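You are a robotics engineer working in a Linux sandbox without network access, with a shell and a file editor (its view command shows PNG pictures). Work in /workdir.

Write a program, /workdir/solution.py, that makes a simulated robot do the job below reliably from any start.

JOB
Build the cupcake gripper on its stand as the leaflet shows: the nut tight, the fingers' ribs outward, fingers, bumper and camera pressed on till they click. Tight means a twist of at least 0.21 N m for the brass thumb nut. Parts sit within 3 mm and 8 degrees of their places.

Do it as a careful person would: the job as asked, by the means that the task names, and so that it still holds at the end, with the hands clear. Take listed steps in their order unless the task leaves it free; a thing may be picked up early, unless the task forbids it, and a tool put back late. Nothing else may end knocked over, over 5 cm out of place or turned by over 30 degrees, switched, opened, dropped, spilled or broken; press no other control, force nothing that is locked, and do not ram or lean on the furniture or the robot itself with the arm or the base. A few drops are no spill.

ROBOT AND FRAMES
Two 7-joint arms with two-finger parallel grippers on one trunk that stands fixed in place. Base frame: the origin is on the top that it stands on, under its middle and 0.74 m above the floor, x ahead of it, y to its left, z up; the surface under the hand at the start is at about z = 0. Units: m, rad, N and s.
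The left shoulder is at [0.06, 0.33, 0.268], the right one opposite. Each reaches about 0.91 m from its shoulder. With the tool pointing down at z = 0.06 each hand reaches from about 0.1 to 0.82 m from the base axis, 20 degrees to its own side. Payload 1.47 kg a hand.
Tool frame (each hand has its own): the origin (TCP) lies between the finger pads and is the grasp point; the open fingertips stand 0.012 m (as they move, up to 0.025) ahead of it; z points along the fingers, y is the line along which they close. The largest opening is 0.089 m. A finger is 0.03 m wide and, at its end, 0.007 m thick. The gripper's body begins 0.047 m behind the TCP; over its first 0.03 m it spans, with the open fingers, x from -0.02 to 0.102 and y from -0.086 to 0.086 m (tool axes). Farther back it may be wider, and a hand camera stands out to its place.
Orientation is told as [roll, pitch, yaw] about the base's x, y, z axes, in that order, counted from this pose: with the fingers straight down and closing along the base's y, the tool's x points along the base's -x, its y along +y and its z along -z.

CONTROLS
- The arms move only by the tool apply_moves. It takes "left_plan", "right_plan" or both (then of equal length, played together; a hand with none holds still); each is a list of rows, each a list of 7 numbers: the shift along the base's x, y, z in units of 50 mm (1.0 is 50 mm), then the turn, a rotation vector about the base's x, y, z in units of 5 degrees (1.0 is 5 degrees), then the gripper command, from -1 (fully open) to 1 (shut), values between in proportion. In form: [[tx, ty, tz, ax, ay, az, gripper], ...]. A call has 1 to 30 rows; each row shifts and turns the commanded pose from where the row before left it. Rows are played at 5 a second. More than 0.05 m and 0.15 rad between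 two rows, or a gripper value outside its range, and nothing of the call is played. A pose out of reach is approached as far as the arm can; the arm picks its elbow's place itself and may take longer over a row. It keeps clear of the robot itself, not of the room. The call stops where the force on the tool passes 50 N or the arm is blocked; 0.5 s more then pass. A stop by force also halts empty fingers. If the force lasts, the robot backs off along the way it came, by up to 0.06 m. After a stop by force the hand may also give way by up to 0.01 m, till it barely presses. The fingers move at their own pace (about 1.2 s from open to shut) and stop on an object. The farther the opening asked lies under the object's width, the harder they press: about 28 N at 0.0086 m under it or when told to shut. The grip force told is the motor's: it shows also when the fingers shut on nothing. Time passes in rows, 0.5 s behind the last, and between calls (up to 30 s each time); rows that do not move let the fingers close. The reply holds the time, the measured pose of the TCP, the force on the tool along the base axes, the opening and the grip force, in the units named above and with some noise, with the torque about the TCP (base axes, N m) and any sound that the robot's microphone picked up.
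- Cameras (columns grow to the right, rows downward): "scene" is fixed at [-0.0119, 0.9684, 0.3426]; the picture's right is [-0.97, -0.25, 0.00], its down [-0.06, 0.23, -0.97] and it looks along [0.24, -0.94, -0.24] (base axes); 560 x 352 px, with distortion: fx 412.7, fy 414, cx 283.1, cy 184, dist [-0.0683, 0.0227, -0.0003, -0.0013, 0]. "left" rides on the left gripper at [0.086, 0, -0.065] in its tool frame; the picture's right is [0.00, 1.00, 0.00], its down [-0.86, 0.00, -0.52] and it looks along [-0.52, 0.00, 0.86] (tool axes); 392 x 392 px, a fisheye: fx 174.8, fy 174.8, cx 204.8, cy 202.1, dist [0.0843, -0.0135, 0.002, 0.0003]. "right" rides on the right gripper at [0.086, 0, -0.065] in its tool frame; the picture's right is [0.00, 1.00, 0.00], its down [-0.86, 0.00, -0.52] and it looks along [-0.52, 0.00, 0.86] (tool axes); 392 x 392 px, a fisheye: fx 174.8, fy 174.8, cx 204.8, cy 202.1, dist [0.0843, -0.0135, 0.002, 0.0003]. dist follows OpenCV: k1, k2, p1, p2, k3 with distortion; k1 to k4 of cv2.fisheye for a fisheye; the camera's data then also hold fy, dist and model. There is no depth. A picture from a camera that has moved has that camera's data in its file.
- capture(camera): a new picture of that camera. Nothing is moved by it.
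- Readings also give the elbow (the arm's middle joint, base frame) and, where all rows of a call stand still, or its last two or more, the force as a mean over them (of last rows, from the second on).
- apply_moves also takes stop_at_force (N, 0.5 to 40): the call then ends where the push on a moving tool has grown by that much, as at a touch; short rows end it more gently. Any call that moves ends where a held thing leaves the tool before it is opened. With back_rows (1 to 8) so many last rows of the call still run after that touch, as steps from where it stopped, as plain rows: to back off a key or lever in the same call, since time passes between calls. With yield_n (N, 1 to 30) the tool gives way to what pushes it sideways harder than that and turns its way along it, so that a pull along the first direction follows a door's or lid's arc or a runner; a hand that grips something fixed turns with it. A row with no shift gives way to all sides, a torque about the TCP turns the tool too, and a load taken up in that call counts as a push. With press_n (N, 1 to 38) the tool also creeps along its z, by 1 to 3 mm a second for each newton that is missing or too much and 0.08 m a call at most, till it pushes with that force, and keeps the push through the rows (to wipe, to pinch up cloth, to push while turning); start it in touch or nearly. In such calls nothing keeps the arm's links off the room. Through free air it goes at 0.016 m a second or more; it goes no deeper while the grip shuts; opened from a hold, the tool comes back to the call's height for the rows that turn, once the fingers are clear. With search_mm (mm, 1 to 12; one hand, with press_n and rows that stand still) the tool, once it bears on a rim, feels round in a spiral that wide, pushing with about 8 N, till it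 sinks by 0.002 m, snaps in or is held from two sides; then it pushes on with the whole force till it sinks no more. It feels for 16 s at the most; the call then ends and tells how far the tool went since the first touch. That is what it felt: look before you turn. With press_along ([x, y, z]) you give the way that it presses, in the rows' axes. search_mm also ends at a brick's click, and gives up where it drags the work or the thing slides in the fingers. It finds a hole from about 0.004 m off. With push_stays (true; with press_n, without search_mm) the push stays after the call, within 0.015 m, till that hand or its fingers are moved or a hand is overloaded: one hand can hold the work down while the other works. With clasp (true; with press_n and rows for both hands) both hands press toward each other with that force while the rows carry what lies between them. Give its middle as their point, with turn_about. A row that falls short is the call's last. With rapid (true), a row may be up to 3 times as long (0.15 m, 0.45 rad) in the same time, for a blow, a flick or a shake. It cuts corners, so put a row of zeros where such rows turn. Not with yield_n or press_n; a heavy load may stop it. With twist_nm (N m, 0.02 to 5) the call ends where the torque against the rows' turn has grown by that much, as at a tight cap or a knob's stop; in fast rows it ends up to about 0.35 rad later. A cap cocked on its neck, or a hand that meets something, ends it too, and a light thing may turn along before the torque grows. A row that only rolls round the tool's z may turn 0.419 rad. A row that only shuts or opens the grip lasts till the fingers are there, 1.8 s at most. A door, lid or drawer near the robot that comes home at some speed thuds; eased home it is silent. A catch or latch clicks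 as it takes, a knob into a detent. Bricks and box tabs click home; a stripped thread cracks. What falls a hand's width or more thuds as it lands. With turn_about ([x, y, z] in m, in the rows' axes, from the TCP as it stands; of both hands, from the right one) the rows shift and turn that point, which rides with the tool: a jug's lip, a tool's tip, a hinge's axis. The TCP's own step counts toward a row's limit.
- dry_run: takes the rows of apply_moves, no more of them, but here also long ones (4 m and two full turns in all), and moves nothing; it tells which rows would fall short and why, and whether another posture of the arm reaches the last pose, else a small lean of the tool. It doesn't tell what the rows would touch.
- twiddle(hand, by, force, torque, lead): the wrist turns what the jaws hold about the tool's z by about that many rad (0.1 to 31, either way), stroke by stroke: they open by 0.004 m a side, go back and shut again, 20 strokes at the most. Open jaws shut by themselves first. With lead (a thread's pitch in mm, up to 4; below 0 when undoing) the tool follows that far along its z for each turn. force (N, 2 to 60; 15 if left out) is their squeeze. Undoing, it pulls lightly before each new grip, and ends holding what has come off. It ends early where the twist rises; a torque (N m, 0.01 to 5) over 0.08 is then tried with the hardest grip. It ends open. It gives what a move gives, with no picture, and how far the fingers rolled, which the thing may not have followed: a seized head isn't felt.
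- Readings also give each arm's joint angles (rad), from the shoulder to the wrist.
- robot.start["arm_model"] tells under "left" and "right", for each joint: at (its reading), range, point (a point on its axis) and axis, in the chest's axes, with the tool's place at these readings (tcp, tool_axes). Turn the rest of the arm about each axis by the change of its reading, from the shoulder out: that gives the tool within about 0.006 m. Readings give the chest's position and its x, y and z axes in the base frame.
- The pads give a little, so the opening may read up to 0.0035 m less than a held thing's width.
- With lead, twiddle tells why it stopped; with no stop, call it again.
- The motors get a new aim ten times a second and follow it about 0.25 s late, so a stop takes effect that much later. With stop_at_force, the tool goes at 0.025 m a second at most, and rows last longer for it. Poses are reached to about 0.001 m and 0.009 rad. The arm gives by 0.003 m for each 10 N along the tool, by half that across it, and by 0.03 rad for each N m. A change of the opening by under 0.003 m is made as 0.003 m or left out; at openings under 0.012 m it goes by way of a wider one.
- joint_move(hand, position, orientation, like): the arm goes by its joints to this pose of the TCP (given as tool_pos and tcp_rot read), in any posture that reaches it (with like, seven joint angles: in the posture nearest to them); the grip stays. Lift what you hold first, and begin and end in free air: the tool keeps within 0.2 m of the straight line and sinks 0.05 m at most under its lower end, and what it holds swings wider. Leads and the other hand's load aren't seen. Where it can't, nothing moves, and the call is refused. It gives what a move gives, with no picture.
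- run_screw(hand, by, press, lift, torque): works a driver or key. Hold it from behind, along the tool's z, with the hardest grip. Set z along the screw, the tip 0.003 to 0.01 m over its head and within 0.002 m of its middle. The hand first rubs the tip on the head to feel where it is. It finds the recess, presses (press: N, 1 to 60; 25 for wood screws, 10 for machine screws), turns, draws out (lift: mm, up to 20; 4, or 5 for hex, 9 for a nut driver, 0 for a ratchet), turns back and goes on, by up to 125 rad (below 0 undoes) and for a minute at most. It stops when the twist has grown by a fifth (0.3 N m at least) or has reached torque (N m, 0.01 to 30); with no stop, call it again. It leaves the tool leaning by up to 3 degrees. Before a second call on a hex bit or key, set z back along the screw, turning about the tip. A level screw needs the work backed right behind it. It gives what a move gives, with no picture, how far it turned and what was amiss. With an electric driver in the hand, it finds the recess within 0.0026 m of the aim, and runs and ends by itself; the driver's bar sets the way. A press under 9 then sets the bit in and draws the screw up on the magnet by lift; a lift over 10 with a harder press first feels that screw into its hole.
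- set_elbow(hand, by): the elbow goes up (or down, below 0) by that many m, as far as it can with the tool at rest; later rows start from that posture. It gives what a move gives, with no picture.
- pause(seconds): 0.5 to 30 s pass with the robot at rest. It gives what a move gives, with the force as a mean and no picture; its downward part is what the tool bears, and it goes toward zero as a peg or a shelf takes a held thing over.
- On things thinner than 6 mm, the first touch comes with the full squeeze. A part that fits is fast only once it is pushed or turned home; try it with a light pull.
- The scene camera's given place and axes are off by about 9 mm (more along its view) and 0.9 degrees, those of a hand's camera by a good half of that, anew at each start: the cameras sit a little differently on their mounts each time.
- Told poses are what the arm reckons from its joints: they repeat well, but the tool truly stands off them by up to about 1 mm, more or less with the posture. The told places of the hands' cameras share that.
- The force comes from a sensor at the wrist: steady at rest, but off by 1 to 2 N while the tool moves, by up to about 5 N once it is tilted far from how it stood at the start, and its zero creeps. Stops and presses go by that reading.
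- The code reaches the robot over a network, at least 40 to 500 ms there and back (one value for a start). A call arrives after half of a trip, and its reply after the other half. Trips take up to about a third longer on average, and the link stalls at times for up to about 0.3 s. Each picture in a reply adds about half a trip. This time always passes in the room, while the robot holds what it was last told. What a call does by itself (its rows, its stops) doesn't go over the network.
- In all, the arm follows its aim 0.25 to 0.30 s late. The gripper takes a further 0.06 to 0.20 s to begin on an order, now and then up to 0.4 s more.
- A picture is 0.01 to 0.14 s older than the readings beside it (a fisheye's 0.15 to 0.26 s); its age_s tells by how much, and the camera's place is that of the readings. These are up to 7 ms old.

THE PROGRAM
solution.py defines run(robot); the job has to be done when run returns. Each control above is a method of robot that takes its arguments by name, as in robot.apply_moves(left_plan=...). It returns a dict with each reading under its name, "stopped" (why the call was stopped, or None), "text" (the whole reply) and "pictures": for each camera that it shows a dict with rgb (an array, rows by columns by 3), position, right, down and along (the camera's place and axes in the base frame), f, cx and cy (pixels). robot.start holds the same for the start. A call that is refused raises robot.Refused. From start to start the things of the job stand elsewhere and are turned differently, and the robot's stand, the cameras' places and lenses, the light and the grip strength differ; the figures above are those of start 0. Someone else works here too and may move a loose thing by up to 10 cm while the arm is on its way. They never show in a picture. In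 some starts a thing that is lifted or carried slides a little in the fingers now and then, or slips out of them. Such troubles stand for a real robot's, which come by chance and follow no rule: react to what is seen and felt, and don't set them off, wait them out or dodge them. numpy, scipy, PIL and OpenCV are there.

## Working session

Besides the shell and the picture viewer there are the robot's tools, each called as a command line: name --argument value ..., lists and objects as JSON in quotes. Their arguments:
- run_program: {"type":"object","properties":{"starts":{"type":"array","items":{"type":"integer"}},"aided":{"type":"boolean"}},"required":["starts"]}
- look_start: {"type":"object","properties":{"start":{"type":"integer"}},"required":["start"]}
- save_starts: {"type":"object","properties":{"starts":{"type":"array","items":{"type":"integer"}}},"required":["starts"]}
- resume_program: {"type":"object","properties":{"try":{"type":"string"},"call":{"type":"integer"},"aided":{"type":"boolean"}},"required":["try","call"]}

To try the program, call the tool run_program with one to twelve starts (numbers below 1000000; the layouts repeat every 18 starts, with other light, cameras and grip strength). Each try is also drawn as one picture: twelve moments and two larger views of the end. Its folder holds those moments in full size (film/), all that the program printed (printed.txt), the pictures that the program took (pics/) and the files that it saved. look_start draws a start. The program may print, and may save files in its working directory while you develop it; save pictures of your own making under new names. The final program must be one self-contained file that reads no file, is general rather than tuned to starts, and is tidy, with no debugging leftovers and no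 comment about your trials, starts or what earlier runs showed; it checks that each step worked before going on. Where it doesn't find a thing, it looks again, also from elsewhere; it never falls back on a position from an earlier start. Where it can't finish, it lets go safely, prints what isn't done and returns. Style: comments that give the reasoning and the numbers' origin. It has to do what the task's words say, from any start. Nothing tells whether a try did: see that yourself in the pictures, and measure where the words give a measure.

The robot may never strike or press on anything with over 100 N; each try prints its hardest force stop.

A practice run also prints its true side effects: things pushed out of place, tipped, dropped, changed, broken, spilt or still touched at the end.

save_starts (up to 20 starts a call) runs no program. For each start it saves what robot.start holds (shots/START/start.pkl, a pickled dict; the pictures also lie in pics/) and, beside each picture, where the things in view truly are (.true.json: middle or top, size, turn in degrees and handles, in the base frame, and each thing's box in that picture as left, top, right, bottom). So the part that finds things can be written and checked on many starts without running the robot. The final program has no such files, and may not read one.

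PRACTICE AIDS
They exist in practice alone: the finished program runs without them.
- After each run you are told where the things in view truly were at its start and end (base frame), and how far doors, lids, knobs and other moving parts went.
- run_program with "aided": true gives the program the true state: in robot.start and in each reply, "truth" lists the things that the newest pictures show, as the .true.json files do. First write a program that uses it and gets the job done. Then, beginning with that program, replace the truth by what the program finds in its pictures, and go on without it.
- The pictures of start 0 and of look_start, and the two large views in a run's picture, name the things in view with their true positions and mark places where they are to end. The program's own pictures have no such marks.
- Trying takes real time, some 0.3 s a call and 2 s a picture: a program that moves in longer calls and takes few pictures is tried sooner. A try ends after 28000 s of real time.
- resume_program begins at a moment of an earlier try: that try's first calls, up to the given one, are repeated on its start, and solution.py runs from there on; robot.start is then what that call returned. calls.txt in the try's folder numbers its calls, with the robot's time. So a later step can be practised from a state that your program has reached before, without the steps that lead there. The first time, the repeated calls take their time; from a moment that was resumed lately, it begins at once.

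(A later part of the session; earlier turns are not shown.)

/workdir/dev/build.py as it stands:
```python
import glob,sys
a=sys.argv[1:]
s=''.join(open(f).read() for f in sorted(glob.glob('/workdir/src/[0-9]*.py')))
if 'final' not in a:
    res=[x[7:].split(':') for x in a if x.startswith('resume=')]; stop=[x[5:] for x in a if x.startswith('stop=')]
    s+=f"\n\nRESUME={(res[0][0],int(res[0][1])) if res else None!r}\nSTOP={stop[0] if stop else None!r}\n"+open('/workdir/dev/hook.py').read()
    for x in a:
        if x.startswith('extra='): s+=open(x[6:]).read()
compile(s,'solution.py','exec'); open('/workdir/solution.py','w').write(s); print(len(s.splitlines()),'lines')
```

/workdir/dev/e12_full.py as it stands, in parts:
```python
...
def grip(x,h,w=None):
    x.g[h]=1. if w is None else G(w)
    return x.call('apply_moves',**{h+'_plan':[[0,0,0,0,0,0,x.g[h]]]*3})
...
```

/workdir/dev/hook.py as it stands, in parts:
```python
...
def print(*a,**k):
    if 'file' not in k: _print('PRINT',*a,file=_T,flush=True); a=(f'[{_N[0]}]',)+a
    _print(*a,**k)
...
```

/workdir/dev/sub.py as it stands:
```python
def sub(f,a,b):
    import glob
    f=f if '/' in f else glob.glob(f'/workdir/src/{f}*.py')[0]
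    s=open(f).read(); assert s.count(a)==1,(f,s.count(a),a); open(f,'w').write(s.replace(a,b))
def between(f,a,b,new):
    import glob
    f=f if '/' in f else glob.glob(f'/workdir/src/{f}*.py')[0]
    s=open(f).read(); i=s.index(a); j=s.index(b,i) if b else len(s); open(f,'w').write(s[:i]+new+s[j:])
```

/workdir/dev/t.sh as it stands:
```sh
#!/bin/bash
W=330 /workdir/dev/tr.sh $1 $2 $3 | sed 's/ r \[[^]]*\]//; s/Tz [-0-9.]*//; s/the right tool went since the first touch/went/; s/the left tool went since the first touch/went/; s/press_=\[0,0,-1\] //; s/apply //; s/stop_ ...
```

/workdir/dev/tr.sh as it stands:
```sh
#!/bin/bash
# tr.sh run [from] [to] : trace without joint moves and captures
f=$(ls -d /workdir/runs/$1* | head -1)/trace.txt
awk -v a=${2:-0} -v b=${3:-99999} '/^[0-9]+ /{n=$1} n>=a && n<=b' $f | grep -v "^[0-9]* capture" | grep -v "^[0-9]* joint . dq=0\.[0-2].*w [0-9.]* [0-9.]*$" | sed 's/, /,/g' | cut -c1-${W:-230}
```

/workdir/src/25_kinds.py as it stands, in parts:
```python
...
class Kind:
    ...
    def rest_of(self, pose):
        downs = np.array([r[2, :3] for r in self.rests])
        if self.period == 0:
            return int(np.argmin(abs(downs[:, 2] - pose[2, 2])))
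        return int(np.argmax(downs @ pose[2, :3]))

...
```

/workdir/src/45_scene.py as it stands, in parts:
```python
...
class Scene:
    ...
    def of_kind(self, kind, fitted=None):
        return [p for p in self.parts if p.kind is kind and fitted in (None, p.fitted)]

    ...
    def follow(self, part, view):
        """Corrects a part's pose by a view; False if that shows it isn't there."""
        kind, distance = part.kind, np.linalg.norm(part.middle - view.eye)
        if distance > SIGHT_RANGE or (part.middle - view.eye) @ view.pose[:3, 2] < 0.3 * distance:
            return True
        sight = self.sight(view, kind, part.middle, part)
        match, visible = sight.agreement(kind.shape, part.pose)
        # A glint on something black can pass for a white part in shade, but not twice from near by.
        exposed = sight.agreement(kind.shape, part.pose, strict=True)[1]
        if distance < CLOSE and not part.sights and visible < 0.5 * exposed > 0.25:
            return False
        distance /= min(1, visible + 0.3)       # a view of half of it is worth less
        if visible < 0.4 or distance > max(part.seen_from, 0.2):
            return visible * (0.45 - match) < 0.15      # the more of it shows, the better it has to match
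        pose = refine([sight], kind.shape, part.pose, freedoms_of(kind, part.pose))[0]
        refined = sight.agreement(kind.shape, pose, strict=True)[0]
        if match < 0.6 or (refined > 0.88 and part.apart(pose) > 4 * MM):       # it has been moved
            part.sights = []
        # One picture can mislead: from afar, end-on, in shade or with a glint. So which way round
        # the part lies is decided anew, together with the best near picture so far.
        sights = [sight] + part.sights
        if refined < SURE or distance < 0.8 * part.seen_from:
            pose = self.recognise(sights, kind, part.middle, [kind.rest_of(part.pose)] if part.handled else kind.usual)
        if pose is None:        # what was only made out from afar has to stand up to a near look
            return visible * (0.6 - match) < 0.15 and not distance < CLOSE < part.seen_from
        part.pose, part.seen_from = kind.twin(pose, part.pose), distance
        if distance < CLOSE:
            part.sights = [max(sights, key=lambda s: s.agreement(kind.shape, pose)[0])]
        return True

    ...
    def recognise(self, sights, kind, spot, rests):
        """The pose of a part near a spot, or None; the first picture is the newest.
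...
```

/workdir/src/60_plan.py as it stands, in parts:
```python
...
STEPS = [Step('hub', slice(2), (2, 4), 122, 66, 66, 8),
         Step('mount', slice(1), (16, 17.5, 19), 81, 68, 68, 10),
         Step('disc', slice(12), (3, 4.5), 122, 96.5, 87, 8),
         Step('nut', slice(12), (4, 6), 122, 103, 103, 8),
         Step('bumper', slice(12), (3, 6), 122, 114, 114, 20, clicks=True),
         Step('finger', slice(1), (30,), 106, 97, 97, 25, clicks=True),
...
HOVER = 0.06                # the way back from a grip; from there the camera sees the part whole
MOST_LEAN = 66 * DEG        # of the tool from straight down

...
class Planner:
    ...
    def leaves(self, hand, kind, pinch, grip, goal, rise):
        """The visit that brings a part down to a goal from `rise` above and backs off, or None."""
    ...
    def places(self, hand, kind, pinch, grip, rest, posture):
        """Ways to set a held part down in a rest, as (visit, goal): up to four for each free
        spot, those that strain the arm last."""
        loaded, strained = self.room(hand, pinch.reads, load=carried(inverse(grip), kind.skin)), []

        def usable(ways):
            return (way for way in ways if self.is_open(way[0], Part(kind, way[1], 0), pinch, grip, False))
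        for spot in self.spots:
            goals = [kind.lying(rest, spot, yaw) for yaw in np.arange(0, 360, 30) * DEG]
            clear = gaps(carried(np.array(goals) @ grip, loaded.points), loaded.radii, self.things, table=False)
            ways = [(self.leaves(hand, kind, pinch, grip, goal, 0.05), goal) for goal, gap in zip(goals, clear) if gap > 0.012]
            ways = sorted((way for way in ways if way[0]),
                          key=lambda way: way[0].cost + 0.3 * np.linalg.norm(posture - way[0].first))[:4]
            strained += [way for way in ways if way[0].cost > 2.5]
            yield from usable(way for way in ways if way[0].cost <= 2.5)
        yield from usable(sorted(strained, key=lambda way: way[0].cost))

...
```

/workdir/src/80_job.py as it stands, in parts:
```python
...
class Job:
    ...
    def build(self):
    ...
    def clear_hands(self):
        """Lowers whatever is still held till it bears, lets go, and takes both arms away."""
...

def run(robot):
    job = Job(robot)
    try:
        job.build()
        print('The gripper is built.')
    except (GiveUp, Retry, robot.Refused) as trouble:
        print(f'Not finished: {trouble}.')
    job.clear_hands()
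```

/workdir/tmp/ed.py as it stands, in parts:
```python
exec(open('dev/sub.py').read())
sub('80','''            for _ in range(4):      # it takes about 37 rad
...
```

```bash
cd /workdir && dev/t.sh 032_start70 55 80 | grep -v "^    ~"; dev/t.sh 032_start70 290 320 | grep -v "^    ~"
```

```text
56 l s5 n=4 d=[-1.1,-1.3,-32.2] p [338.3,-180.4,149.6] F [0.1,0.3,-1.1]  w 77.5 26.9
57 l s5 n=2 d=[1.2,0.9,0.2] p [339.0,-179.9,150.6] F [0.0,-0.1,-1.1]  w 77.5 26.3
58 l s5 n=2 d=[0.5,0.4,-0.8] p [340.0,-179.2,149.8] F [0.0,-0.1,-1.1]  w 77.5 26.0
    HELD hub@[340.6,-178.6,137.5] y0 r0 d0.00 tilt0  truth[-0.6,-0.4,-7.5] yaw-180.0 tilt0
60 l s4 n=28 d=[-0.5,-0.3,-65.0] p [340.1,-180.1,93.5] F [0.1,0.2,-0.1]  w 77.5 26.3 stopped in row 26: FORCE
61 l press_=8 n=6 p [340.1,-180.2,93.5] F [-1.0,0.8,7.3]  w 77.5 26.2
62 l press_=8 search=3 n=6 p [339.1,-179.4,93.6] F [0.5,-1.2,0.7]  w 77.5 26.2 went: [-0.001,0.0008,0.0002] stopped in row 6: it sank and bears again,or is held from two 
63 l press_=8 search=5 n=6 p [339.7,-179.3,93.7] F [-2.7,-4.3,6.3]  w 77.5 26.1 went: [0.0007,0.0001,0.0001]
64 l n=7 d=[0.0,0.0,88.3] p [342.4,-175.2,177.2] F [0.0,0.0,-1.1]  w 77.5 26.5
PRINT Trying again: the hub did not go home.
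    HELD hub@[380.3,0.1,57.6] y-0 r0 d0.00 tilt0  truth[-0.3,-0.1,-7.6] yaw180.0 tilt0
68 l s5 n=4 d=[-0.3,-0.1,-42.1] p [379.3,-0.4,28.0] F [0.1,0.2,-0.9]  w 77.5 26.4
69 l s3 n=9 d=[0.0,-0.3,-11.2] p [379.5,-0.9,27.5] F [0.3,0.2,0.3]  w 77.5 26.5 stopped in row 3: FORCE
70 l n=3 p [379.4,-0.9,27.5] F [-0.1,0.0,0.2]  w 88.7 0.1
71 l n=5 d=[0.0,0.0,60.0] p [379.7,-0.7,87.4] F [0.1,0.0,0.0]  w 88.7 0.1
STATE 72 hub
CHOSE hub@[379.5,0.1,7.5] y1 r0 d0.16 left pinch0 lean0 open89 cost0.3/0.3 final=True goal[340.1,-178.9,66.0] cpu14
75 l s5 n=5 d=[-0.0,-0.4,-48.4] p [378.4,-0.9,31.4] F [-0.1,0.1,0.2]  w 88.7 0.1
76 l s5 n=2 d=[0.2,0.4,0.6] p [378.4,-1.0,32.4] F [0.0,0.3,-0.3]  w 88.7 0.0
77 l s5 n=2 d=[0.2,0.5,-0.4] p [378.8,0.2,32.2] F [0.0,0.1,-0.2]  w 88.7 0.0
78 l s5 n=6 d=[-0.2,-0.7,-12.2] p [379.0,-0.1,19.7] F [-0.2,0.0,0.1]  w 88.7 0.0
79 l s5 n=2 d=[-0.4,-0.4,0.3] p [378.6,-1.0,20.0] F [-0.1,0.1,0.3]  w 88.7 0.0
80 l n=3 p [378.6,-0.8,20.5] F [-0.5,0.0,-0.1]  w 77.5 26.4
292 l n=3 p [187.6,-319.0,86.5] F [0.3,0.1,0.0]  w 51.7 0.0
294 l s5 n=5 d=[-12.2,-10.9,-45.0] p [181.2,-324.5,67.0] F [0.2,0.1,0.3]  w 51.7 0.0 left hand out of reach,approached as far as the arm can: row 2 (row 2: the arm would 
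295 l s5 n=3 d=[-5.8,-5.4,-25.5] p [181.4,-324.3,66.0] F [0.2,0.3,0.2]  w 51.7 0.0 left hand out of reach,approached as far as the arm can: row 1 (row 1: the arm would me
296 l s5 n=3 d=[-6.0,-5.6,-24.5] p [181.4,-324.3,66.1] F [0.3,0.1,0.1]  w 51.7 0.0 left hand out of reach,approached as far as the arm can: row 1 (row 1: the arm would me
297 l s5 n=14 d=[-8.9,-8.5,-35.9] p [181.4,-324.3,66.1] F [0.3,0.1,0.3]  w 51.7 0.1
298 l s5 n=14 d=[-8.9,-8.5,-35.9] p [181.4,-324.3,66.1] F [0.3,0.1,0.2]  w 51.7 0.0
299 l s5 n=14 d=[-8.9,-8.5,-35.9] p [181.4,-324.3,66.1] F [0.2,0.1,0.3]  w 51.7 0.1
300 l n=3 d=[5.6,6.0,20.5] p [187.1,-317.7,86.2] F [0.1,0.1,-0.2]  w 51.7 0.0
PRINT Trying again: the arm fell short.
STATE 301 bumper
CHOSE bumper@[166.0,-339.4,8.5] y0 r0 d0.17 left pinch2 lean20 open52 cost1.3/0.6 final=False goal[380.0,0.0,0.0] cpu43
305 l s5 n=5 d=[-15.7,-8.7,-45.3] p [177.5,-333.1,70.4] F [0.3,0.0,0.1]  w 51.7 0.1 left hand out of reach,approached as far as the arm can: row 2 (row 2: the arm would m
306 l s5 n=4 d=[-9.4,-5.6,-28.6] p [176.1,-333.6,68.3] F [0.4,0.1,-0.1]  w 51.7 0.1 left hand out of reach,approached as far as the arm can: row 1 (row 1: the arm would m
307 l s5 n=3 d=[-8.0,-5.1,-26.5] p [176.5,-333.7,68.5] F [0.3,0.1,0.0]  w 51.7 0.1 left hand out of reach,approached as far as the arm can: row 1 (row 1: the arm would me
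308 l s5 n=15 d=[-11.9,-7.0,-38.0] p [176.5,-333.7,68.5] F [0.1,-0.1,0.1]  w 51.7 0.1
309 l s5 n=15 d=[-11.9,-7.0,-38.0] p [176.5,-333.7,68.5] F [0.1,0.1,0.2]  w 51.7 0.1
310 l s5 n=15 d=[-11.9,-7.0,-38.0] p [176.5,-333.7,68.5] F [0.3,0.2,0.3]  w 51.7 0.1
311 l n=3 d=[5.9,3.3,18.4] p [182.3,-330.2,86.8] F [-0.1,-0.2,-0.3]  w 51.7 0.0
PRINT Trying again: the arm fell short.
STATE 312 bumper
CHOSE bumper@[165.3,-340.3,8.5] y0 r0 d0.16 right pinch0 lean35 open52 cost1.2/0.4 final=False goal[380.0,0.0,0.0] cpu48
```

```bash
cd /workdir && cat > tmp/e.py <<'E'
exec(open('dev/sub.py').read())
sub('45',"""            pose = self.recognise(sights, kind, part.middle, [kind.rest_of(part.pose)] if part.handled else kind.usual)
""","""            rests = {kind.rest_of(part.pose), *([] if part.handled else kind.usual)}
            pose = self.recognise(sights, kind, part.middle, sorted(rests))
""")
sub('60',"""MOST_LEAN = 66""","""DANGLE = 0.075              # a part is brought in this high: a finger that swings down in the jaws hangs by 0.06
MOST_LEAN = 66""")
sub('60',"self.leaves(hand, kind, pinch, grip, goal, 0.05), goal)","self.leaves(hand, kind, pinch, grip, goal, DANGLE), goal)")
E
python3 tmp/e.py; python3 dev/build.py; cat src/00_head.py src/10_geometry.py src/20_shapes.py src/30_view.py
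```

```text
2268 lines
"""Builds the cupcake gripper on its stand."""
import itertools

import cv2
import numpy as np
from scipy import ndimage
from scipy.optimize import least_squares
from scipy.sparse.csgraph import dijkstra
from scipy.spatial import ConvexHull
from scipy.spatial.transform import Rotation

MM = 0.001
DEG = np.pi / 180
EX, EY, EZ = np.eye(3)
HANDS = ('left', 'right')


class GiveUp(Exception):
    """The job can't go on; the text says why."""


class Retry(Exception):
    """A step went wrong in a way that a new look and a new plan may mend."""


# --------------------------------------------------------------------------
# Frames (4 x 4 matrices) and solids made of convex pieces
# --------------------------------------------------------------------------

def unit(v):
    return np.asarray(v, float) / np.linalg.norm(v)


def turn(rotvec):
    return Rotation.from_rotvec(rotvec).as_matrix()


def frame(rot=np.eye(3), pos=(0, 0, 0)):
    pose = np.eye(4)
    pose[:3, :3], pose[:3, 3] = rot, pos
    return pose


def flat(x, y, yaw, z=0.0):
    """An upright frame."""
    return frame(turn(yaw * EZ), (x, y, z))


def shifted(pose, by):
    return frame(pose[:3, :3], pose[:3, 3] + by)


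def carried(pose, points):
    """Points of a frame (or of a stack of frames), told in the outer frame."""
    return points @ np.swapaxes(pose[..., :3, :3], -1, -2) + pose[..., None, :3, 3]


def inverse(pose):
    return frame(pose[:3, :3].T, -pose[:3, :3].T @ pose[:3, 3])


def rotation_between(a, b):
    """The rotation vector (outer axes) that takes frame a to frame b."""
    return Rotation.from_matrix(b[:3, :3] @ a[:3, :3].T).as_rotvec()


def yaw_of(pose):
    return np.arctan2(pose[1, 0], pose[0, 0])


def wrap(angle, period=2 * np.pi):
    return (angle + period / 2) % period - period / 2


def levelling(down):
    """The shortest rotation that makes a direction point straight down."""
    axis = np.cross(down, -EZ)
    if np.linalg.norm(axis) < 1e-6:
        return np.eye(3) if down[2] < 0 else turn(np.pi * EY)
    return turn(unit(axis) * np.arccos(np.clip(-down[2], -1, 1)))


class Piece:
    """A convex solid of one paint, from its corners in mm."""

    def __init__(self, corners, paint):
        self.corners, self.paint = np.asarray(corners, float) * MM, paint
        self.hull = ConvexHull(self.corners)
        self.planes = np.unique(self.hull.equations.round(6), axis=0)
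        self.middle = self.corners.mean(0)
        # An outline that is dense enough to be cut off where it passes behind a lens.
        self.dots = self.skin(max(0.015, np.ptp(self.corners, axis=0).max() / 12))

    def skin(self, spacing):
        """The corners, and points on the faces about that far apart."""
        points = [self.corners]
        for a, b, c in self.corners[self.hull.simplices]:
            n = int(max(np.linalg.norm([a - b, b - c, c - a], axis=1)) / spacing * 2) + 1
            i, j = np.triu_indices(n + 1)
            points.append(a + np.outer(i, b - a) / n + np.outer(j - i, c - a) / n)
        points = np.vstack(points)
        first = np.unique(np.round(points / spacing), axis=0, return_index=True)[1]
        return points[np.union1d(first, np.arange(len(self.corners)))]


def box(x, y, z, paint):
    return Piece(list(itertools.product(x, y, z)), paint)


def rod(radius, z, paint, at=(0, 0), sides=20):
    angles = np.arange(sides) * 2 * np.pi / sides
    return Piece([(at[0] + radius * np.cos(a), at[1] + radius * np.sin(a), h)
                  for a in angles for h in z], paint)


def slab(outline, span, across, paint):
    """A plane outline drawn out over a span of the axis with that number."""
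    return Piece([np.insert(np.array(p, float), across, s) for p in outline for s in span], paint)


class Shape:
    """A union of convex pieces."""

    def __init__(self, *pieces):
        self.pieces = pieces
        self.corners = np.vstack([p.corners for p in pieces])
        self.middle = (self.corners.min(0) + self.corners.max(0)) / 2
        self.radius = np.linalg.norm(self.corners - self.middle, axis=1).max()
        self.planes = np.vstack([p.planes for p in pieces])
        self.firsts = np.cumsum([0] + [len(p.planes) for p in pieces[:-1]])

    def distance(self, points):
        """Distance of points from the surface: negative inside, too small off an edge."""
        heights = points @ self.planes[:, :3].T + self.planes[:, 3]
        return np.maximum.reduceat(heights, self.firsts, axis=-1).min(-1)

    def skin(self, spacing):
        points = np.vstack([p.skin(spacing) for p in self.pieces])
        return points[self.distance(points) > -0.1 * MM]


class Thing:
    """A shape at a place in the base frame."""

    def __init__(self, shape, pose):
        self.shape, self.pose = shape, pose

    @property
    def middle(self):
        return carried(self.pose, self.shape.middle)[0]

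    def distance(self, points):
        return self.shape.distance((points - self.pose[:3, 3]) @ self.pose[:3, :3])


# --------------------------------------------------------------------------
# The things. Sizes are in mm, measured on the parts, the stand and the robot.
# Each part's frame has its origin under its middle, z up as it sits when built.
# --------------------------------------------------------------------------

HOLE_PITCH = 152 / 12 * MM  # the stand's 152 mm plate has 12 x 12 holes
PLATE_TOP = 12 * MM
SLOT_RADIUS = 45 * MM       # of the hub's four slots, and so of mounts and fingers
PEG_RADIUS = 80 * MM        # of the camera's peg

# The stand's x axis runs along its bracket, over a corner of the plate.
BRACKET = box((0, 92), (-12.5, 12.5), (34, 40), 'metal')
STAND = Shape(slab([(107.8, 0), (0, 107.8), (-107.8, 0), (0, -107.8)], (0, 12), 2, 'metal'),
              rod(35, (12, 20), 'metal'), rod(25, (20, 50), 'metal'), rod(32, (50, 66), 'metal'),
              rod(11.3, (66, 80), 'metal', sides=4), rod(4, (80, 122), 'metal', sides=8),
              BRACKET, rod(4, (40, 50), 'metal', at=(80, 0), sides=8))
BOARD = Shape(box((-112, 112), (-33, 33), (0, 15), 'wood'))
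# The leaflet is a card that leans back over its foot; its x axis points from its front to its back.
LEAFLET = Shape(slab([(0, 0), (193, 0), (145, 265), (138, 265)], (-210, 210), 1, 'white'))
# Behind the leaflet the table ends; a higher bench with tools on it follows (same frame).
BENCH = Shape(box((250, 1000), (-1200, 1200), (0, 120), 'wood'), box((520, 1000), (-1200, 1200), (120, 400), 'wood'))

HUB = Shape(box((-62.5, 62.5), (-17, 17), (0, 15), 'orange'),
            box((-17, 17), (-62.5, 62.5), (0, 15), 'orange'),
            rod(40.5, (0, 15), 'orange', sides=4))
MOUNT = Shape(box((-9, 9), (-6, 6), (0, 13), 'white'),             # peg for the hub's slot
              box((-13, 13), (-11.75, 11.75), (13, 29), 'white'),  # body
              box((-28, -13), (-6, 6), (13, 19), 'white'),         # tongue, under the disc
              box((-6, 6), (-4, 4), (29, 38), 'white'),            # peg for the finger
              box((13, 22.5), (-3, 3), (18, 24), 'brass'))         # hose fitting
DISC = Shape(rod(28, (0, 9), 'red', sides=32))
NUT = Shape(rod(9, (0, 6), 'brass'), rod(14.6, (6, 16), 'brass'))
BUMPER = Shape(rod(16, (0, 17), 'green'))
CAMERA = Shape(rod(12, (0, 37), 'black'), rod(8.5, (37, 43), 'metal', sides=12),
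               rod(6, (42.8, 43), 'black', sides=12))       # body, lens ring, glass
# A finger bends toward -x; these are (z, smooth side, tips of the ribs).
FINGER_PROFILE = [(11, -12, 10.5), (45, -12, 3.7), (60, -13.8, -0.5), (77, -17.3, -5.8)]
FINGER = Shape(box((-12, 12), (-12, 12), (0, 11), 'black'),
               *[slab([(a[1], a[0]), (a[2], a[0]), (b[1], b[0]), (b[2], b[0])], (-10, 10), 1, 'blue')
                 for a, b in zip(FINGER_PROFILE, FINGER_PROFILE[1:])])

# The robot's camera mast between the arms, and an arm's foot and column.
MAST = Shape(rod(52, (0, 45), 'black', sides=12), box((-40, 40), (-35, 35), (45, 80), 'black'),
             box((-105, 70), (-32, 32), (75, 115), 'black'),
             slab([(-12, 110), (38, 110), (-155, 830), (-205, 830)], (-22, 22), 1, 'black'),
             box((-260, -60), (-90, 90), (760, 950), 'black'))
COLUMN = Shape(rod(63, (0, 10), 'white', sides=16), rod(47, (10, 330), 'white', sides=16),
               box((-95, -40), (-15, 15), (15, 50), 'white'))

# The gripper in its tool frame, and one jaw with its links, counted from the pad's tip.
OPEN = 0.0887
CAMERA_AT = np.array([86, 0, -65]) * MM
PAD_HALF_WIDTH, PAD_LENGTH = 15 * MM, 37 * MM
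PALM = Shape(Piece([(x * sx, y * sy, z) for x, y, z in ((24, 49, -49), (35, 49, -135), (37, 38, -160))
                    for sx in (-1, 1) for sy in (-1, 1)], 'white'),
             box((-58, -30), (-16, 16), (-119, -83), 'black'),
             slab([(73, -78), (101, -63), (113, -85), (86, -100)], (-18, 18), 1, 'black'),
             slab([(36, -128), (36, -117), (80, -88), (86, -98)], (-12, 12), 1, 'black'))
BARE_PALM = Shape(PALM.pieces[0])        # without the camera
JAW = Shape(slab([(0, 0), (7, 0), (11, -37), (0, -37)], (-15, 15), 0, 'black'),
            Piece([(s * x, y, z) for x, y, z in ((15, 0, -37), (15, 14, -37), (15, 22, -50), (15, 0, -54),
                                                 (8, 46, -74), (8, 42, -84)) for s in (-1, 1)], 'black'))


def tip_ahead(opening):
    """How far the fingertips stand ahead of the TCP: they swing on 55 mm links."""
    return np.sqrt(0.055 ** 2 - (opening / 2 - 0.0089) ** 2) - 0.030


def jaw_frames(opening):
    return [frame(np.diag([side, side, 1.0]), (0, side * opening / 2, tip_ahead(opening)))
            for side in (1, -1)]


def gripper_things(tool, opening, palm=PALM):
    return [Thing(palm, tool)] + [Thing(JAW, tool @ jaw) for jaw in jaw_frames(opening)]


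# --------------------------------------------------------------------------
# Pictures
# --------------------------------------------------------------------------

class View:
    """A picture of a hand's fisheye, with the camera's frame (right, down, along)."""

    def __init__(self, picture, correction=np.eye(4)):
        self.data = picture
        self.rgb = np.asarray(picture['rgb'], np.float32)
        self.told = frame(np.column_stack([picture[k] for k in ('right', 'down', 'along')]),
                          picture['position'])
        self.pose = self.told @ correction
        self.own = []               # the robot's moving parts, as they stood
        self.table = self.table_colour()

    @property
    def eye(self):
        return self.pose[:3, 3]

    def pixels(self, points, pose=None):
        pose = self.pose if pose is None else pose
        rays = (points - pose[:3, 3]) @ pose[:3, :3]
        across = np.hypot(rays[..., 0], rays[..., 1]) + 1e-12
        angle = np.arctan2(across, rays[..., 2])
        bent = angle * np.polyval([*self.data['dist'][::-1], 1], angle ** 2) / across
        return np.stack([self.data['cx'] + self.data['f'] * bent * rays[..., 0],
                         self.data['cy'] + self.data['fy'] * bent * rays[..., 1]], -1)

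    def colours(self, points):
        """The colours in which a grid of points appears, and where the lens shows them at all."""
        spots = self.pixels(points).astype(np.float32)
        radius = np.hypot(spots[..., 0] - self.data['cx'], spots[..., 1] - self.data['cy'])
        # The round picture of the lens fades out from about 198 px off its middle.
        shown = (radius < 197) & (spots > 1).all(-1) & (spots < np.array(self.rgb.shape[1::-1]) - 2).all(-1)
        return cv2.remap(self.rgb, spots, None, cv2.INTER_CUBIC).clip(0), shown

    def table_colour(self):
        """The brown of the table top. All colours are judged against it, which takes
        out the light and the camera's cast."""
        spread = np.linspace(-1.2, 1.2, 50) * max(self.eye[2], 0.2)
        ground = np.stack([*np.meshgrid(spread, spread), np.zeros((50, 50))], -1) + self.eye * (1, 1, 0)
        rgb, shown = self.colours(ground)
        rgb = rgb[shown] + 1
        hues = np.log(rgb[:, ::2] / rgb[:, 1:2])
        # Its red is 1.22 and its blue 0.785 of its green, give or take 13 % for a camera's cast.
        usual, brown = np.log([1.22, 0.785]), slice(None)
        for width in (0.15, 0.1):
            near = (np.linalg.norm(hues - usual, axis=1) < width) & (rgb[:, 1] > 45)
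            if near.sum() > 30:
                usual, brown = np.median(hues[near], axis=0), near
        return np.median(rgb[brown], axis=0)


class Patch:
    """What a view shows around a point, redrawn on a plane through that point."""

    def __init__(self, view, centre, half, size, level=False):
        self.view, self.centre, self.size, self.step = view, np.array(centre), size, 2 * half / size
        along = -EZ if level else unit(centre - view.eye)
        right = EX if level else unit(np.cross(view.pose[:3, 1], along))
        self.axes = np.column_stack([right, np.cross(along, right), along])
        self.foot = (self.centre - view.eye) @ self.axes
        rows, cols = np.indices((size, size))
        self.rgb, self.shown = view.colours(self.points(cols, rows))

    def points(self, cols, rows):
        offsets = (np.stack([cols, rows], -1) - (self.size - 1) / 2) * self.step
        return self.centre + offsets @ self.axes[:, :2].T

    def spots(self, points):
        """Columns and rows of points; those that aren't in front are left out."""
        rays = (points - self.view.eye) @ self.axes
        rays = rays[rays[:, 2] > 0.02 * self.foot[2]]
        return (rays[:, :2] * self.foot[2] / rays[:, 2:] - self.foot[:2]) / self.step + (self.size - 1) / 2

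    def fill(self, image, points, colour, zoom=1):
        spots = (self.spots(points) + 0.5) * zoom - 0.5
        if len(spots) > 2:
            outline = cv2.convexHull(np.round(spots.clip(-2e4, 2e4) * 16).astype(np.int32))
            cv2.fillConvexPoly(image, outline, colour, shift=4)

    def cover(self, things, margin, counts=lambda piece, top: True):
        """The mask of what the things' pieces hide, widened by a margin. They are drawn from
        low to high, so a piece that doesn't count clears the mask where it lies over others."""
        mask = np.zeros((self.size, self.size), np.uint8)
        outlines = [(carried(thing.pose, piece.dots), piece) for thing in things for piece in thing.shape.pieces]
        for points, piece in sorted(outlines, key=lambda outline: outline[0][:, 2].max()):
            self.fill(mask, points, int(counts(piece, points[:, 2].max())))
        return cv2.distanceTransform(1 - mask, cv2.DIST_L2, 3) * self.step <= margin

    def draw(self, shape, pose, paints):
        """Which share of each pixel shows each paint of a shape (drawn three times as fine)."""
        image = np.zeros((3 * self.size, 3 * self.size, len(paints)), np.uint8)
        eye = (self.view.eye - pose[:3, 3]) @ pose[:3, :3]
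        for piece in sorted(shape.pieces, key=lambda p: -np.linalg.norm(p.middle - eye)):
            self.fill(image, carried(pose, piece.corners), [255 * shows_as(piece.paint, p) for p in paints], 3)
        small = cv2.resize(image, (self.size, self.size), interpolation=cv2.INTER_AREA)
        return small.reshape(self.size, self.size, -1).astype(np.float32) / 255

    def evidence(self, paint):
        """How surely each pixel shows a paint, from 0 to 1."""
        rgb = self.rgb / self.view.table
        # In a glint on brass the red is cut off (at 230 to 255); it is really about as strong as the green.
        glint = (self.rgb[..., 0] > 220) & (self.rgb[..., 2] < 0.7 * self.rgb[..., 1])
        rgb[glint, 0] = rgb[glint, :2].max(-1)
        light = rgb.mean(-1)
        tint = (rgb[..., 0] - rgb[..., 1] + 1j * (rgb[..., 2] - rgb[..., 1])) / (light + 0.02)
        if paint == 'table':
            return ramp(abs(tint - GREY / 5), 0.2, 0.12) * ramp(light, 0.3, 0.45)
        if paint in TINTS:
            share = tint / TINTS[paint][0]      # 0 on the table, 1 on the paint
            off_hue = abs(np.angle(share)) / DEG - TINTS[paint][1]
            found = ramp(share.real, 0.25, 0.75) * ramp(off_hue, 6, -6) * ramp(light, 0.15, 0.3)
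            if paint == 'brass':
                # In a stronger glint the green is cut off too; a grey as bright would have 1.2 times
                # as much blue. Where it is all white, it counts as far as it borders on brass.
                red, green, blue = self.rgb.transpose(2, 0, 1)
                washed = green > np.maximum(215, 0.94 * red)
                found = np.maximum(found, washed * (blue < 0.93 * green) * ramp(rgb[..., 2] - 1.16 * rgb[..., 1], 0, -0.3))
                found = np.maximum(found, ndimage.binary_propagation(found > 0.5, mask=washed | (found > 0.5)) & washed)
            return found
        # Glare greys the table too, by up to half: grey counts from the table's own nearby.
        share = tint / GREY
        bare = self.shown & (abs(share - 0.2) < 0.45) & (light > 0.6)
        reach = 0.015 / self.step
        glare = blurred(bare * share.real, reach) / (blurred(bare, reach) + 0.02)
        grey = ramp((share.real - glare) / (1 - glare), 0.3, 0.75) * ramp(abs(np.angle(share)) / DEG, 55, 40)
        dark = ramp(light, 0.45, 0.3)       # near black the hue is noise; no shadow is as dark
        if paint == 'cool':
            return np.maximum(grey, dark)
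        not_blue = ramp(share.real, 2.3, 1.7)       # the fingers' blue lies on beyond grey
        if paint == 'white':
            return not_blue * grey * ramp(light, 0.5, 0.75)
        return not_blue * np.maximum(grey * (ramp(light, 0.95, 0.7) if paint == 'black' else 1), dark)


# A paint's tint is red less green and (imaginary) blue less green, over the mean of the
# three, with the table's colour as 1, 1, 1. With it, the degrees that its hue may stray.
TINTS = {'orange': (0.49 - 0.43j, 23), 'red': (1.1 + 0.02j, 22), 'green': (-0.79 - 0.51j, 35),
         'blue': (-0.57 + 0.62j, 35), 'brass': (0.06 - 0.62j, 23)}
GREY = -0.165 + 0.21j
GREYS = ('white', 'metal', 'black')


def shows_as(paint, sought):
    return paint in {'grey': GREYS, 'cool': (*GREYS, 'blue')}.get(sought, (sought,))


def ramp(value, none, full):
    return np.clip((value - none) / (full - none), 0, 1).astype(np.float32)


def blurred(image, sigma):
    return cv2.GaussianBlur(image.astype(np.float32), (0, 0), sigma).reshape(image.shape)
```

```bash
cd /workdir && export OMP_NUM_THREADS=1; (python3 dev/plantest.py 0 1 2 3 4 5 6 7 8 > tmp/p0.txt 2>&1 & python3 dev/plantest.py 9 10 11 12 13 14 15 16 17 > tmp/p1.txt 2>&1; wait); cut -c1-160 tmp/p0.txt | tail -12; cut -c1-160 tmp/p1.txt | tail -12; grep -ci "none\|fail" tmp/p0.txt tmp/p1.txt
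```

```text
0: hub[r] mou[rp0/9,r] mou[r] mou[l(c1.5)] mou[lp0/20(c3.0),r] dis[lp3(c1.5)(C1.5),r] nut[r] bum[l] fin[lp1,rp1/25(C2.1),r] fin[rp1,lp1/25(C2.0),r] fin[rp1/24(C
1: hub[r] mou[l] mou[r] mou[r] mou[r] dis[l] nut[l] bum[r] fin[rp1,lp1/25(C1.7),r] fin[rp1/24(C2.4),l] fin[rp1/24(C2.1),l] fin[rp1(c3.2),lp1/25(C2.1),r] cam[rp1
2: hub[r] mou[lp2,l] mou[r] mou[r] mou[r] dis[l] nut[r] bum[l] fin[rp1,lp1/25(C1.7),l] fin[rp1/24(C2.2),l] fin[lp1/24(C1.9),r] fin[lp1/24(C1.9),r] cam[rp0/45(c1
3: hub[r] mou[r] mou[r] mou[r] mou[l] dis[l] nut[l] bum[lp4,r] fin[lp1,rp1/25(C2.1),l] fin[lp1,rp1/25(C2.2),l] fin[lp1/24(C2.1),r] fin[lp1/24(C2.1),l] cam[lp0/2
4: hub[r] mou[rp0/20,r] mou[lp2,l] mou[l] mou[r] dis[l] nut[l] bum[r] fin[rp1/24(C2.0),r] fin[lp1/24(c2.2)(C1.9),r] fin[rp1/24(c3.2)(C1.9),r] fin[rp1(c3.3),lp1/
5: hub[r] mou[l] mou[r] mou[l] mou[l(c3.3)] dis[l] nut[l] bum[l] fin[lp1/24(C2.0),r] fin[lp1/24(C2.0),l] fin[lp1/24(C2.0),r] fin[rp1/24(c3.1)(C2.2),l] cam[rp11/
6: hub[r] mou[lp2,r] mou[l] mou[rp0,r] mou[l] dis[l] nut[l] bum[l] fin[rp3/9,lp1/25(C2.1),r] fin[lp2/45(c2.0),l] fin[lp1/24(C2.2),l] fin[lp1/24(c1.7)(C2.2),l] c
7: hub[r(c2.0)] mou[l] mou[l] mou[l] mou[rp2/45(c3.5),l] dis[r] nut[r] bum[r] fin[lp2/55(c2.2),r] fin[rp1,rp1/25(C1.8),l] fin[rp1/24(C1.6),l] fin[lp1/24(C2.3),l
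8: hub[r] mou[rp0,r] mou[l] mou[r] mou[lp0/20(c3.5),r] dis[l] nut[r] bum[l] fin[lp1/24(C2.1),r] fin[rp1/24(C2.2),l] fin[rp1/24(C2.2),l] fin[rp1/24(c2.0)(C2.2),l
9: hub[r] mou[r] mou[l] mou[r] mou[l] dis[l] nut[r] bum[r] fin[lp1,rp1/25(c1.6)(C2.0),r] fin[rp1/24(C1.8),r] fin[rp1/24(C2.4),l] fin[rp1/24(C1.6),l] cam[rp0/45(
10: hub[r] mou[lp0/9,l] mou[l] mou[lp0/20(c2.1),l] mou[rp2/45(c3.2),l] dis[lp1,l] nut[r] bum[l] fin[rp1/24(C2.3),l] fin[rp1/24(C2.3),l] fin[lp1/24,l] fin[lp1/24
11: hub[r] mou[lp2,l] mou[l] mou[l] mou[lp0/45(c1.7)(t31),r] dis[l] nut[r] bum[l] fin[lp1,rp1/25(C2.3),l] fin[lp1/24(C1.6),l] fin[lp1/24(C1.6),l] fin[rp1/24(C2.
12: hub[l] mou[l] mou[l] mou[l] mou[l] dis[r] nut[r] bum[r] fin[lp1,rp1/25(C3.4),l] fin[lp1/24(C1.8),l] fin[rp2/45,l] fin[rp1/24(C3.4),l] cam[lp0/45(c2.0),r/15]
13: hub[r] mou[rp2,r] mou[r] mou[r] mou[l] dis[r] nut[l] bum[l] fin[lp1,rp1/25(C2.3),r(c1.8)] fin[lp1/24(C1.9),r] fin[rp1/24(C2.2),l] fin[lp2/34(c2.6)(C1.6),l] 
14: hub[r] mou[l] mou[l] mou[rp0/20(c2.3),r] mou[r] dis[l] nut[r] bum[r] fin[rp1/24(C2.3),r(c3.1)] fin[rp1/24(C2.3),r(c3.1)] fin[lp1/24(C2.1),r] fin[lp1,rp2/55(
15: hub[r] mou[l] mou[l(c2.3)] mou[r(c2.2)] mou[r] dis[rp2(C2.3),r(c2.3)] nut[l] bum[r] fin[rp1/24(C2.3),l] fin[rp1/10(C2.0),lp1/25(C4.3),r(c1.8)] fin[rp1/24(c1
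16: hub[l] mou[l] mou[r] mou[r] mou[l] dis[rp0/9(c3.4),l] nut[r] bum[lp2/20,l] fin[rp1/10,lp2/25,r] fin[rp1/24,l] fin[rp1/24(C2.2),r] fin[rp1/24(C2.3),r(c2.2)] 
17: hub[r] mou[r(c1.7)] mou[r] mou[l] mou[lp0/34,r] dis[r] nut[r] bum[l] fin[lp1/24(C2.0),r] fin[lp1/24(C2.0),r] fin[lp1,lp1/25(C2.1),r] fin[lp1/24(C2.0),r] cam
tmp/p0.txt:0
tmp/p1.txt:0
```

```bash
cd /workdir && cat tmp/drops.py; for d in runs/02[0346]_* runs/032_*; do n=$(grep -c "left the tool\|slipped out\|no longer held" $d/printed.txt); t=$(grep -c "thud" $d/trace.txt); s=$(grep -c "has slid" $d/printed.txt); echo -n "${d#runs/}:$n/$t/$s "; done; echo; python3 tmp/drops.py 2>&1 | tail -50 | cut -c1-200
```

```text
exec(open('dev/rep.py').read())
import os,re
nr=0
for d in sorted(glob.glob('runs/0[12][0-9]_*')+glob.glob('runs/0[3-9][0-9]_*')):
    if not os.path.exists(d+'/dev.pkl') or d<'runs/'+(sys.argv[1] if len(sys.argv)>1 else '015'): continue
    T=open(d+'/trace.txt').read().split('\n')
    try: D=pickle.load(open(d+'/dev.pkl','rb'))
    except Exception: continue
    nr+=1; kind=None; n=0
    for l in T:
        m=re.match(r'(\d+) ',l)
        if m: n=int(m.group(1))
        if l.startswith('CHOSE'): kind=l.split()[1].split('@')[0]
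        if l.startswith('PRINT') and any(w in l for w in('left the tool','no longer held','slipped out','did not stay')):
            before=[e for e in D['log'] if e['n']<n-3 and e['truth'] and not e['state']['held']]; after=[e for e in D['log'] if e['n']>n and e['truth']]
            if not after or not before: print(d,n,kind,'?'); continue
            S=after[0]['state']['stand']
            f=lambda e:[t for t in e['truth'] if t['name'].endswith(kind) or (kind in('hub','disc','nut') and kind in t['name'])]
            new=[t for t in f(after[0]) if all(np.linalg.norm(np.subtract(t['centre'],u['centre']))>0.0015 for u in f(before[-1]))]
            print(d[5:],n,kind,[( (carried(inverse(S),np.array([t['centre']]))[0]*1000).round().astype(int).tolist(),t['tilt'],round(t['foot_top_z'][0]*1000)) for t in new],l[20:50])
print(nr,'runs')
020_start19:0/0/0 020_start20:0/0/0 020_start22:0/0/0 020_start23:0/0/1 020_start24:0/0/0 020_start25:0/0/0 020_start26:0/0/0 020_start27:1/0/1 020_start28:0/0/0 020_start32:2/1/0 023_start18:2/0/2 023_start21:0/0/0 023_start29:0/0/0 023_start30:0/0/0 023_start31:0/0/1 023_start33:0/0/8 023_start34:0/0/0 023_start35:0/0/0 023_start40:0/0/0 023_start41:0/0/0 023_start42:0/0/0 023_start50:1/0/1 024_start34:0/0/0 024_start35:0/0/0 024_start36:0/0/0 024_start37:0/0/0 024_start38:0/0/1 024_start39:1/0/0 024_start43:3/1/0 024_start44:0/0/0 024_start45:1/0/1 024_start46:0/0/1 024_start47:2/0/1 024_start48:1/0/0 026_start48:0/0/0 026_start49:1/0/2 026_start51:0/0/0 026_start52:1/0/0 026_start53:2/1/1 026_start54:0/0/3 026_start55:0/0/2 026_start56:0/0/0 026_start57:0/0/0 026_start58:0/0/0 026_start59:0/0/0 026_start60:2/0/9 032_start61:0/0/0 032_start62:0/0/0 032_start63:0/0/0 032_start64:0/0/1 032_start65:0/0/0 032_start66:0/0/0 032_start67:0/0/0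 032_start68:0/0/0 032_start69:1/0/1 032_start70:0/0/0 032_start71:0/0/0 032_start72:0/0/0 
015_start3 458 camera [([78, 184, 22], 180, 0)] the right arm stopped on its w
018_start11 379 mount [([-172, -102, 19], 0, 0)] the right arm stopped on its w
018_start14 130 mount [([77, -314, 12], 90, 0)] the mount is no longer held as
018_start15 70 hub [([-177, -117, 8], 0, 0)] the hub is no longer held as i
018_start15 300 mount [([130, -101, 19], 0, 0)] the mount is no longer held as
018_start15 425 nut [] the nut is no longer held as i
018_start15 798 camera [([301, 79, 12], 90, -3)] the left arm stopped on its wa
018_start17 108 mount [] the mount is no longer held as
018_start17 258 mount [([-125, -137, 19], 0, 0)] the right arm stopped on its w
020_start27 569 finger [([92, 232, 13], 88, -3)] the finger is no longer held a
020_start32 318 finger [([169, 286, 11], 92, -2)] the right arm stopped on its w
020_start32 412 finger [([214, 89, 11], 92, -2)] the right arm stopped on its w
023_start18 246 nut [([48, 284, 8], 0, 0)] the nut is no longer held as i
023_start18 552 finger [([305, 280, 11], 92, -2)] the right arm stopped on its w
023_start50 257 mount [([-107, -50, 12], 90, 0)] the right arm stopped on its w
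024_start39 141 mount [] the mount is no longer held as
024_start43 184 mount [([135, -218, 12], 90, 0)] the left arm stopped on its wa
024_start43 230 mount [([169, -187, 12], 90, 0)] the left arm stopped on its wa
024_start43 475 finger [([335, 37, 13], 88, -3)] the right arm stopped on its w
024_start45 212 disc [([197, -34, 5], 0, 0)] the disc is no longer held as 
024_start47 245 mount [([367, -5, 19], 0, 0)] the mount has slipped out.
024_start47 446 finger [([69, -37, 35], 125, 0)] the left arm stopped on its wa
024_start48 128 mount [] the mount is no longer held as
026_start49 543 camera [([51, -97, 12], 90, -1)] the camera is no longer held a
026_start52 216 disc [] the disc is no longer held as 
026_start53 55 hub [([-154, -78, 8], 0, 0)] the right arm stopped on its w
026_start53 562 camera [([165, 157, 22], 0, 0)] the right arm stopped on its w
026_start60 903 camera [([303, 179, 12], 90, 0)] the right arm stopped on its w
026_start60 919 camera [([100, 96, 12], 90, -2)] the right arm stopped on its w
032_start69 193 mount [([-261, -248, 19], 0, 0)] the right arm stopped on its w
82 runs
```

```bash
cd /workdir && cat > tmp/e.py <<'E'
exec(open('dev/sub.py').read())
sub('00','''"""Builds the cupcake gripper on its stand."""
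''','''"""Builds the cupcake gripper on its stand, in the leaflet's order: hub, four finger mounts,
clamp disc, thumb nut (tightened), palm bumper, four fingers (ribs outward), camera.

Seeing      Only the hands' cameras are used. They are calibrated on the holes of the stand's
            plate. A part is found by its paint, and its pose by drawing its shape into the picture.
Planning    Each move of a part is planned anew against models of the arms and of all that stands
            on the table. A part that lies on its side or out of a hand's way is first stood up
            or set down in the open. One arm works at a time, the other waits aside.
Fitting     Parts are lowered till they bear and pushed home by feel: depth, clicks and the nut's
            twist tell whether they are in, and a look whether they stayed.
Mishaps     A part is looked at again just before each grip. One that has slid in the jaws is set
            down and taken anew; one that has slipped out is searched for.
"""
''')
between('80','def run(robot):',None,'') if False else None
s=open('src/80_job.py').read()
i=s.index('def run(robot):')
s=s[:i].rstrip('\n')+'''

    def left_to_do(self):
        counts = {step.kind.name: step.kind.count - len(self.scene.of_kind(step.kind, fitted=True)) for step in STEPS}
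        return [f'fit {count} x {name}' for name, count in counts.items() if count] + ['tighten the nut'] * (not self.tight)


def run(robot):
    job = Job(robot)
    try:
        job.build()
        print('The gripper is built.')
    except (GiveUp, Retry, robot.Refused) as trouble:
        print(f'Not finished, since {trouble}. Left to do: {", ".join(job.left_to_do()) or "check the whole"}.')
    finally:
        job.clear_hands()
'''
open('src/80_job.py','w').write(s)
E
python3 tmp/e.py; python3 dev/build.py; tail -25 src/80_job.py; cat dev/sum.sh
```

```text
2285 lines
            hand, self.held = self.held[0], None
            start = body.tool(hand)
            body.move(hand, shifted(start, -start[2, 3] * EZ), stop_at_force=3)
            body.set_jaws(hand, min(OPEN, body.width(hand) + 0.02))
            body.move(hand, start)
        for hand in HANDS:
            try:
                self.park(hand)
            except Retry as trouble:
                print(f'The hand stays where it is: {trouble}.')

    def left_to_do(self):
        counts = {step.kind.name: step.kind.count - len(self.scene.of_kind(step.kind, fitted=True)) for step in STEPS}
        return [f'fit {count} x {name}' for name, count in counts.items() if count] + ['tighten the nut'] * (not self.tight)


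def run(robot):
    job = Job(robot)
    try:
        job.build()
        print('The gripper is built.')
    except (GiveUp, Retry, robot.Refused) as trouble:
        print(f'Not finished, since {trouble}. Left to do: {", ".join(job.left_to_do()) or "check the whole"}.')
    finally:
        job.clear_hands()
#!/bin/bash
for d in /workdir/runs/$1*; do echo "== $(basename $d) $(grep -c 'search=' $d/trace.txt) searches; $(grep -c 'out of reach\|REFUSED' $d/trace.txt) short"; cut -c1-${W:-150} $d/printed.txt | sed 's/Trying again: //' | tr '\n' ' '; echo; done
```

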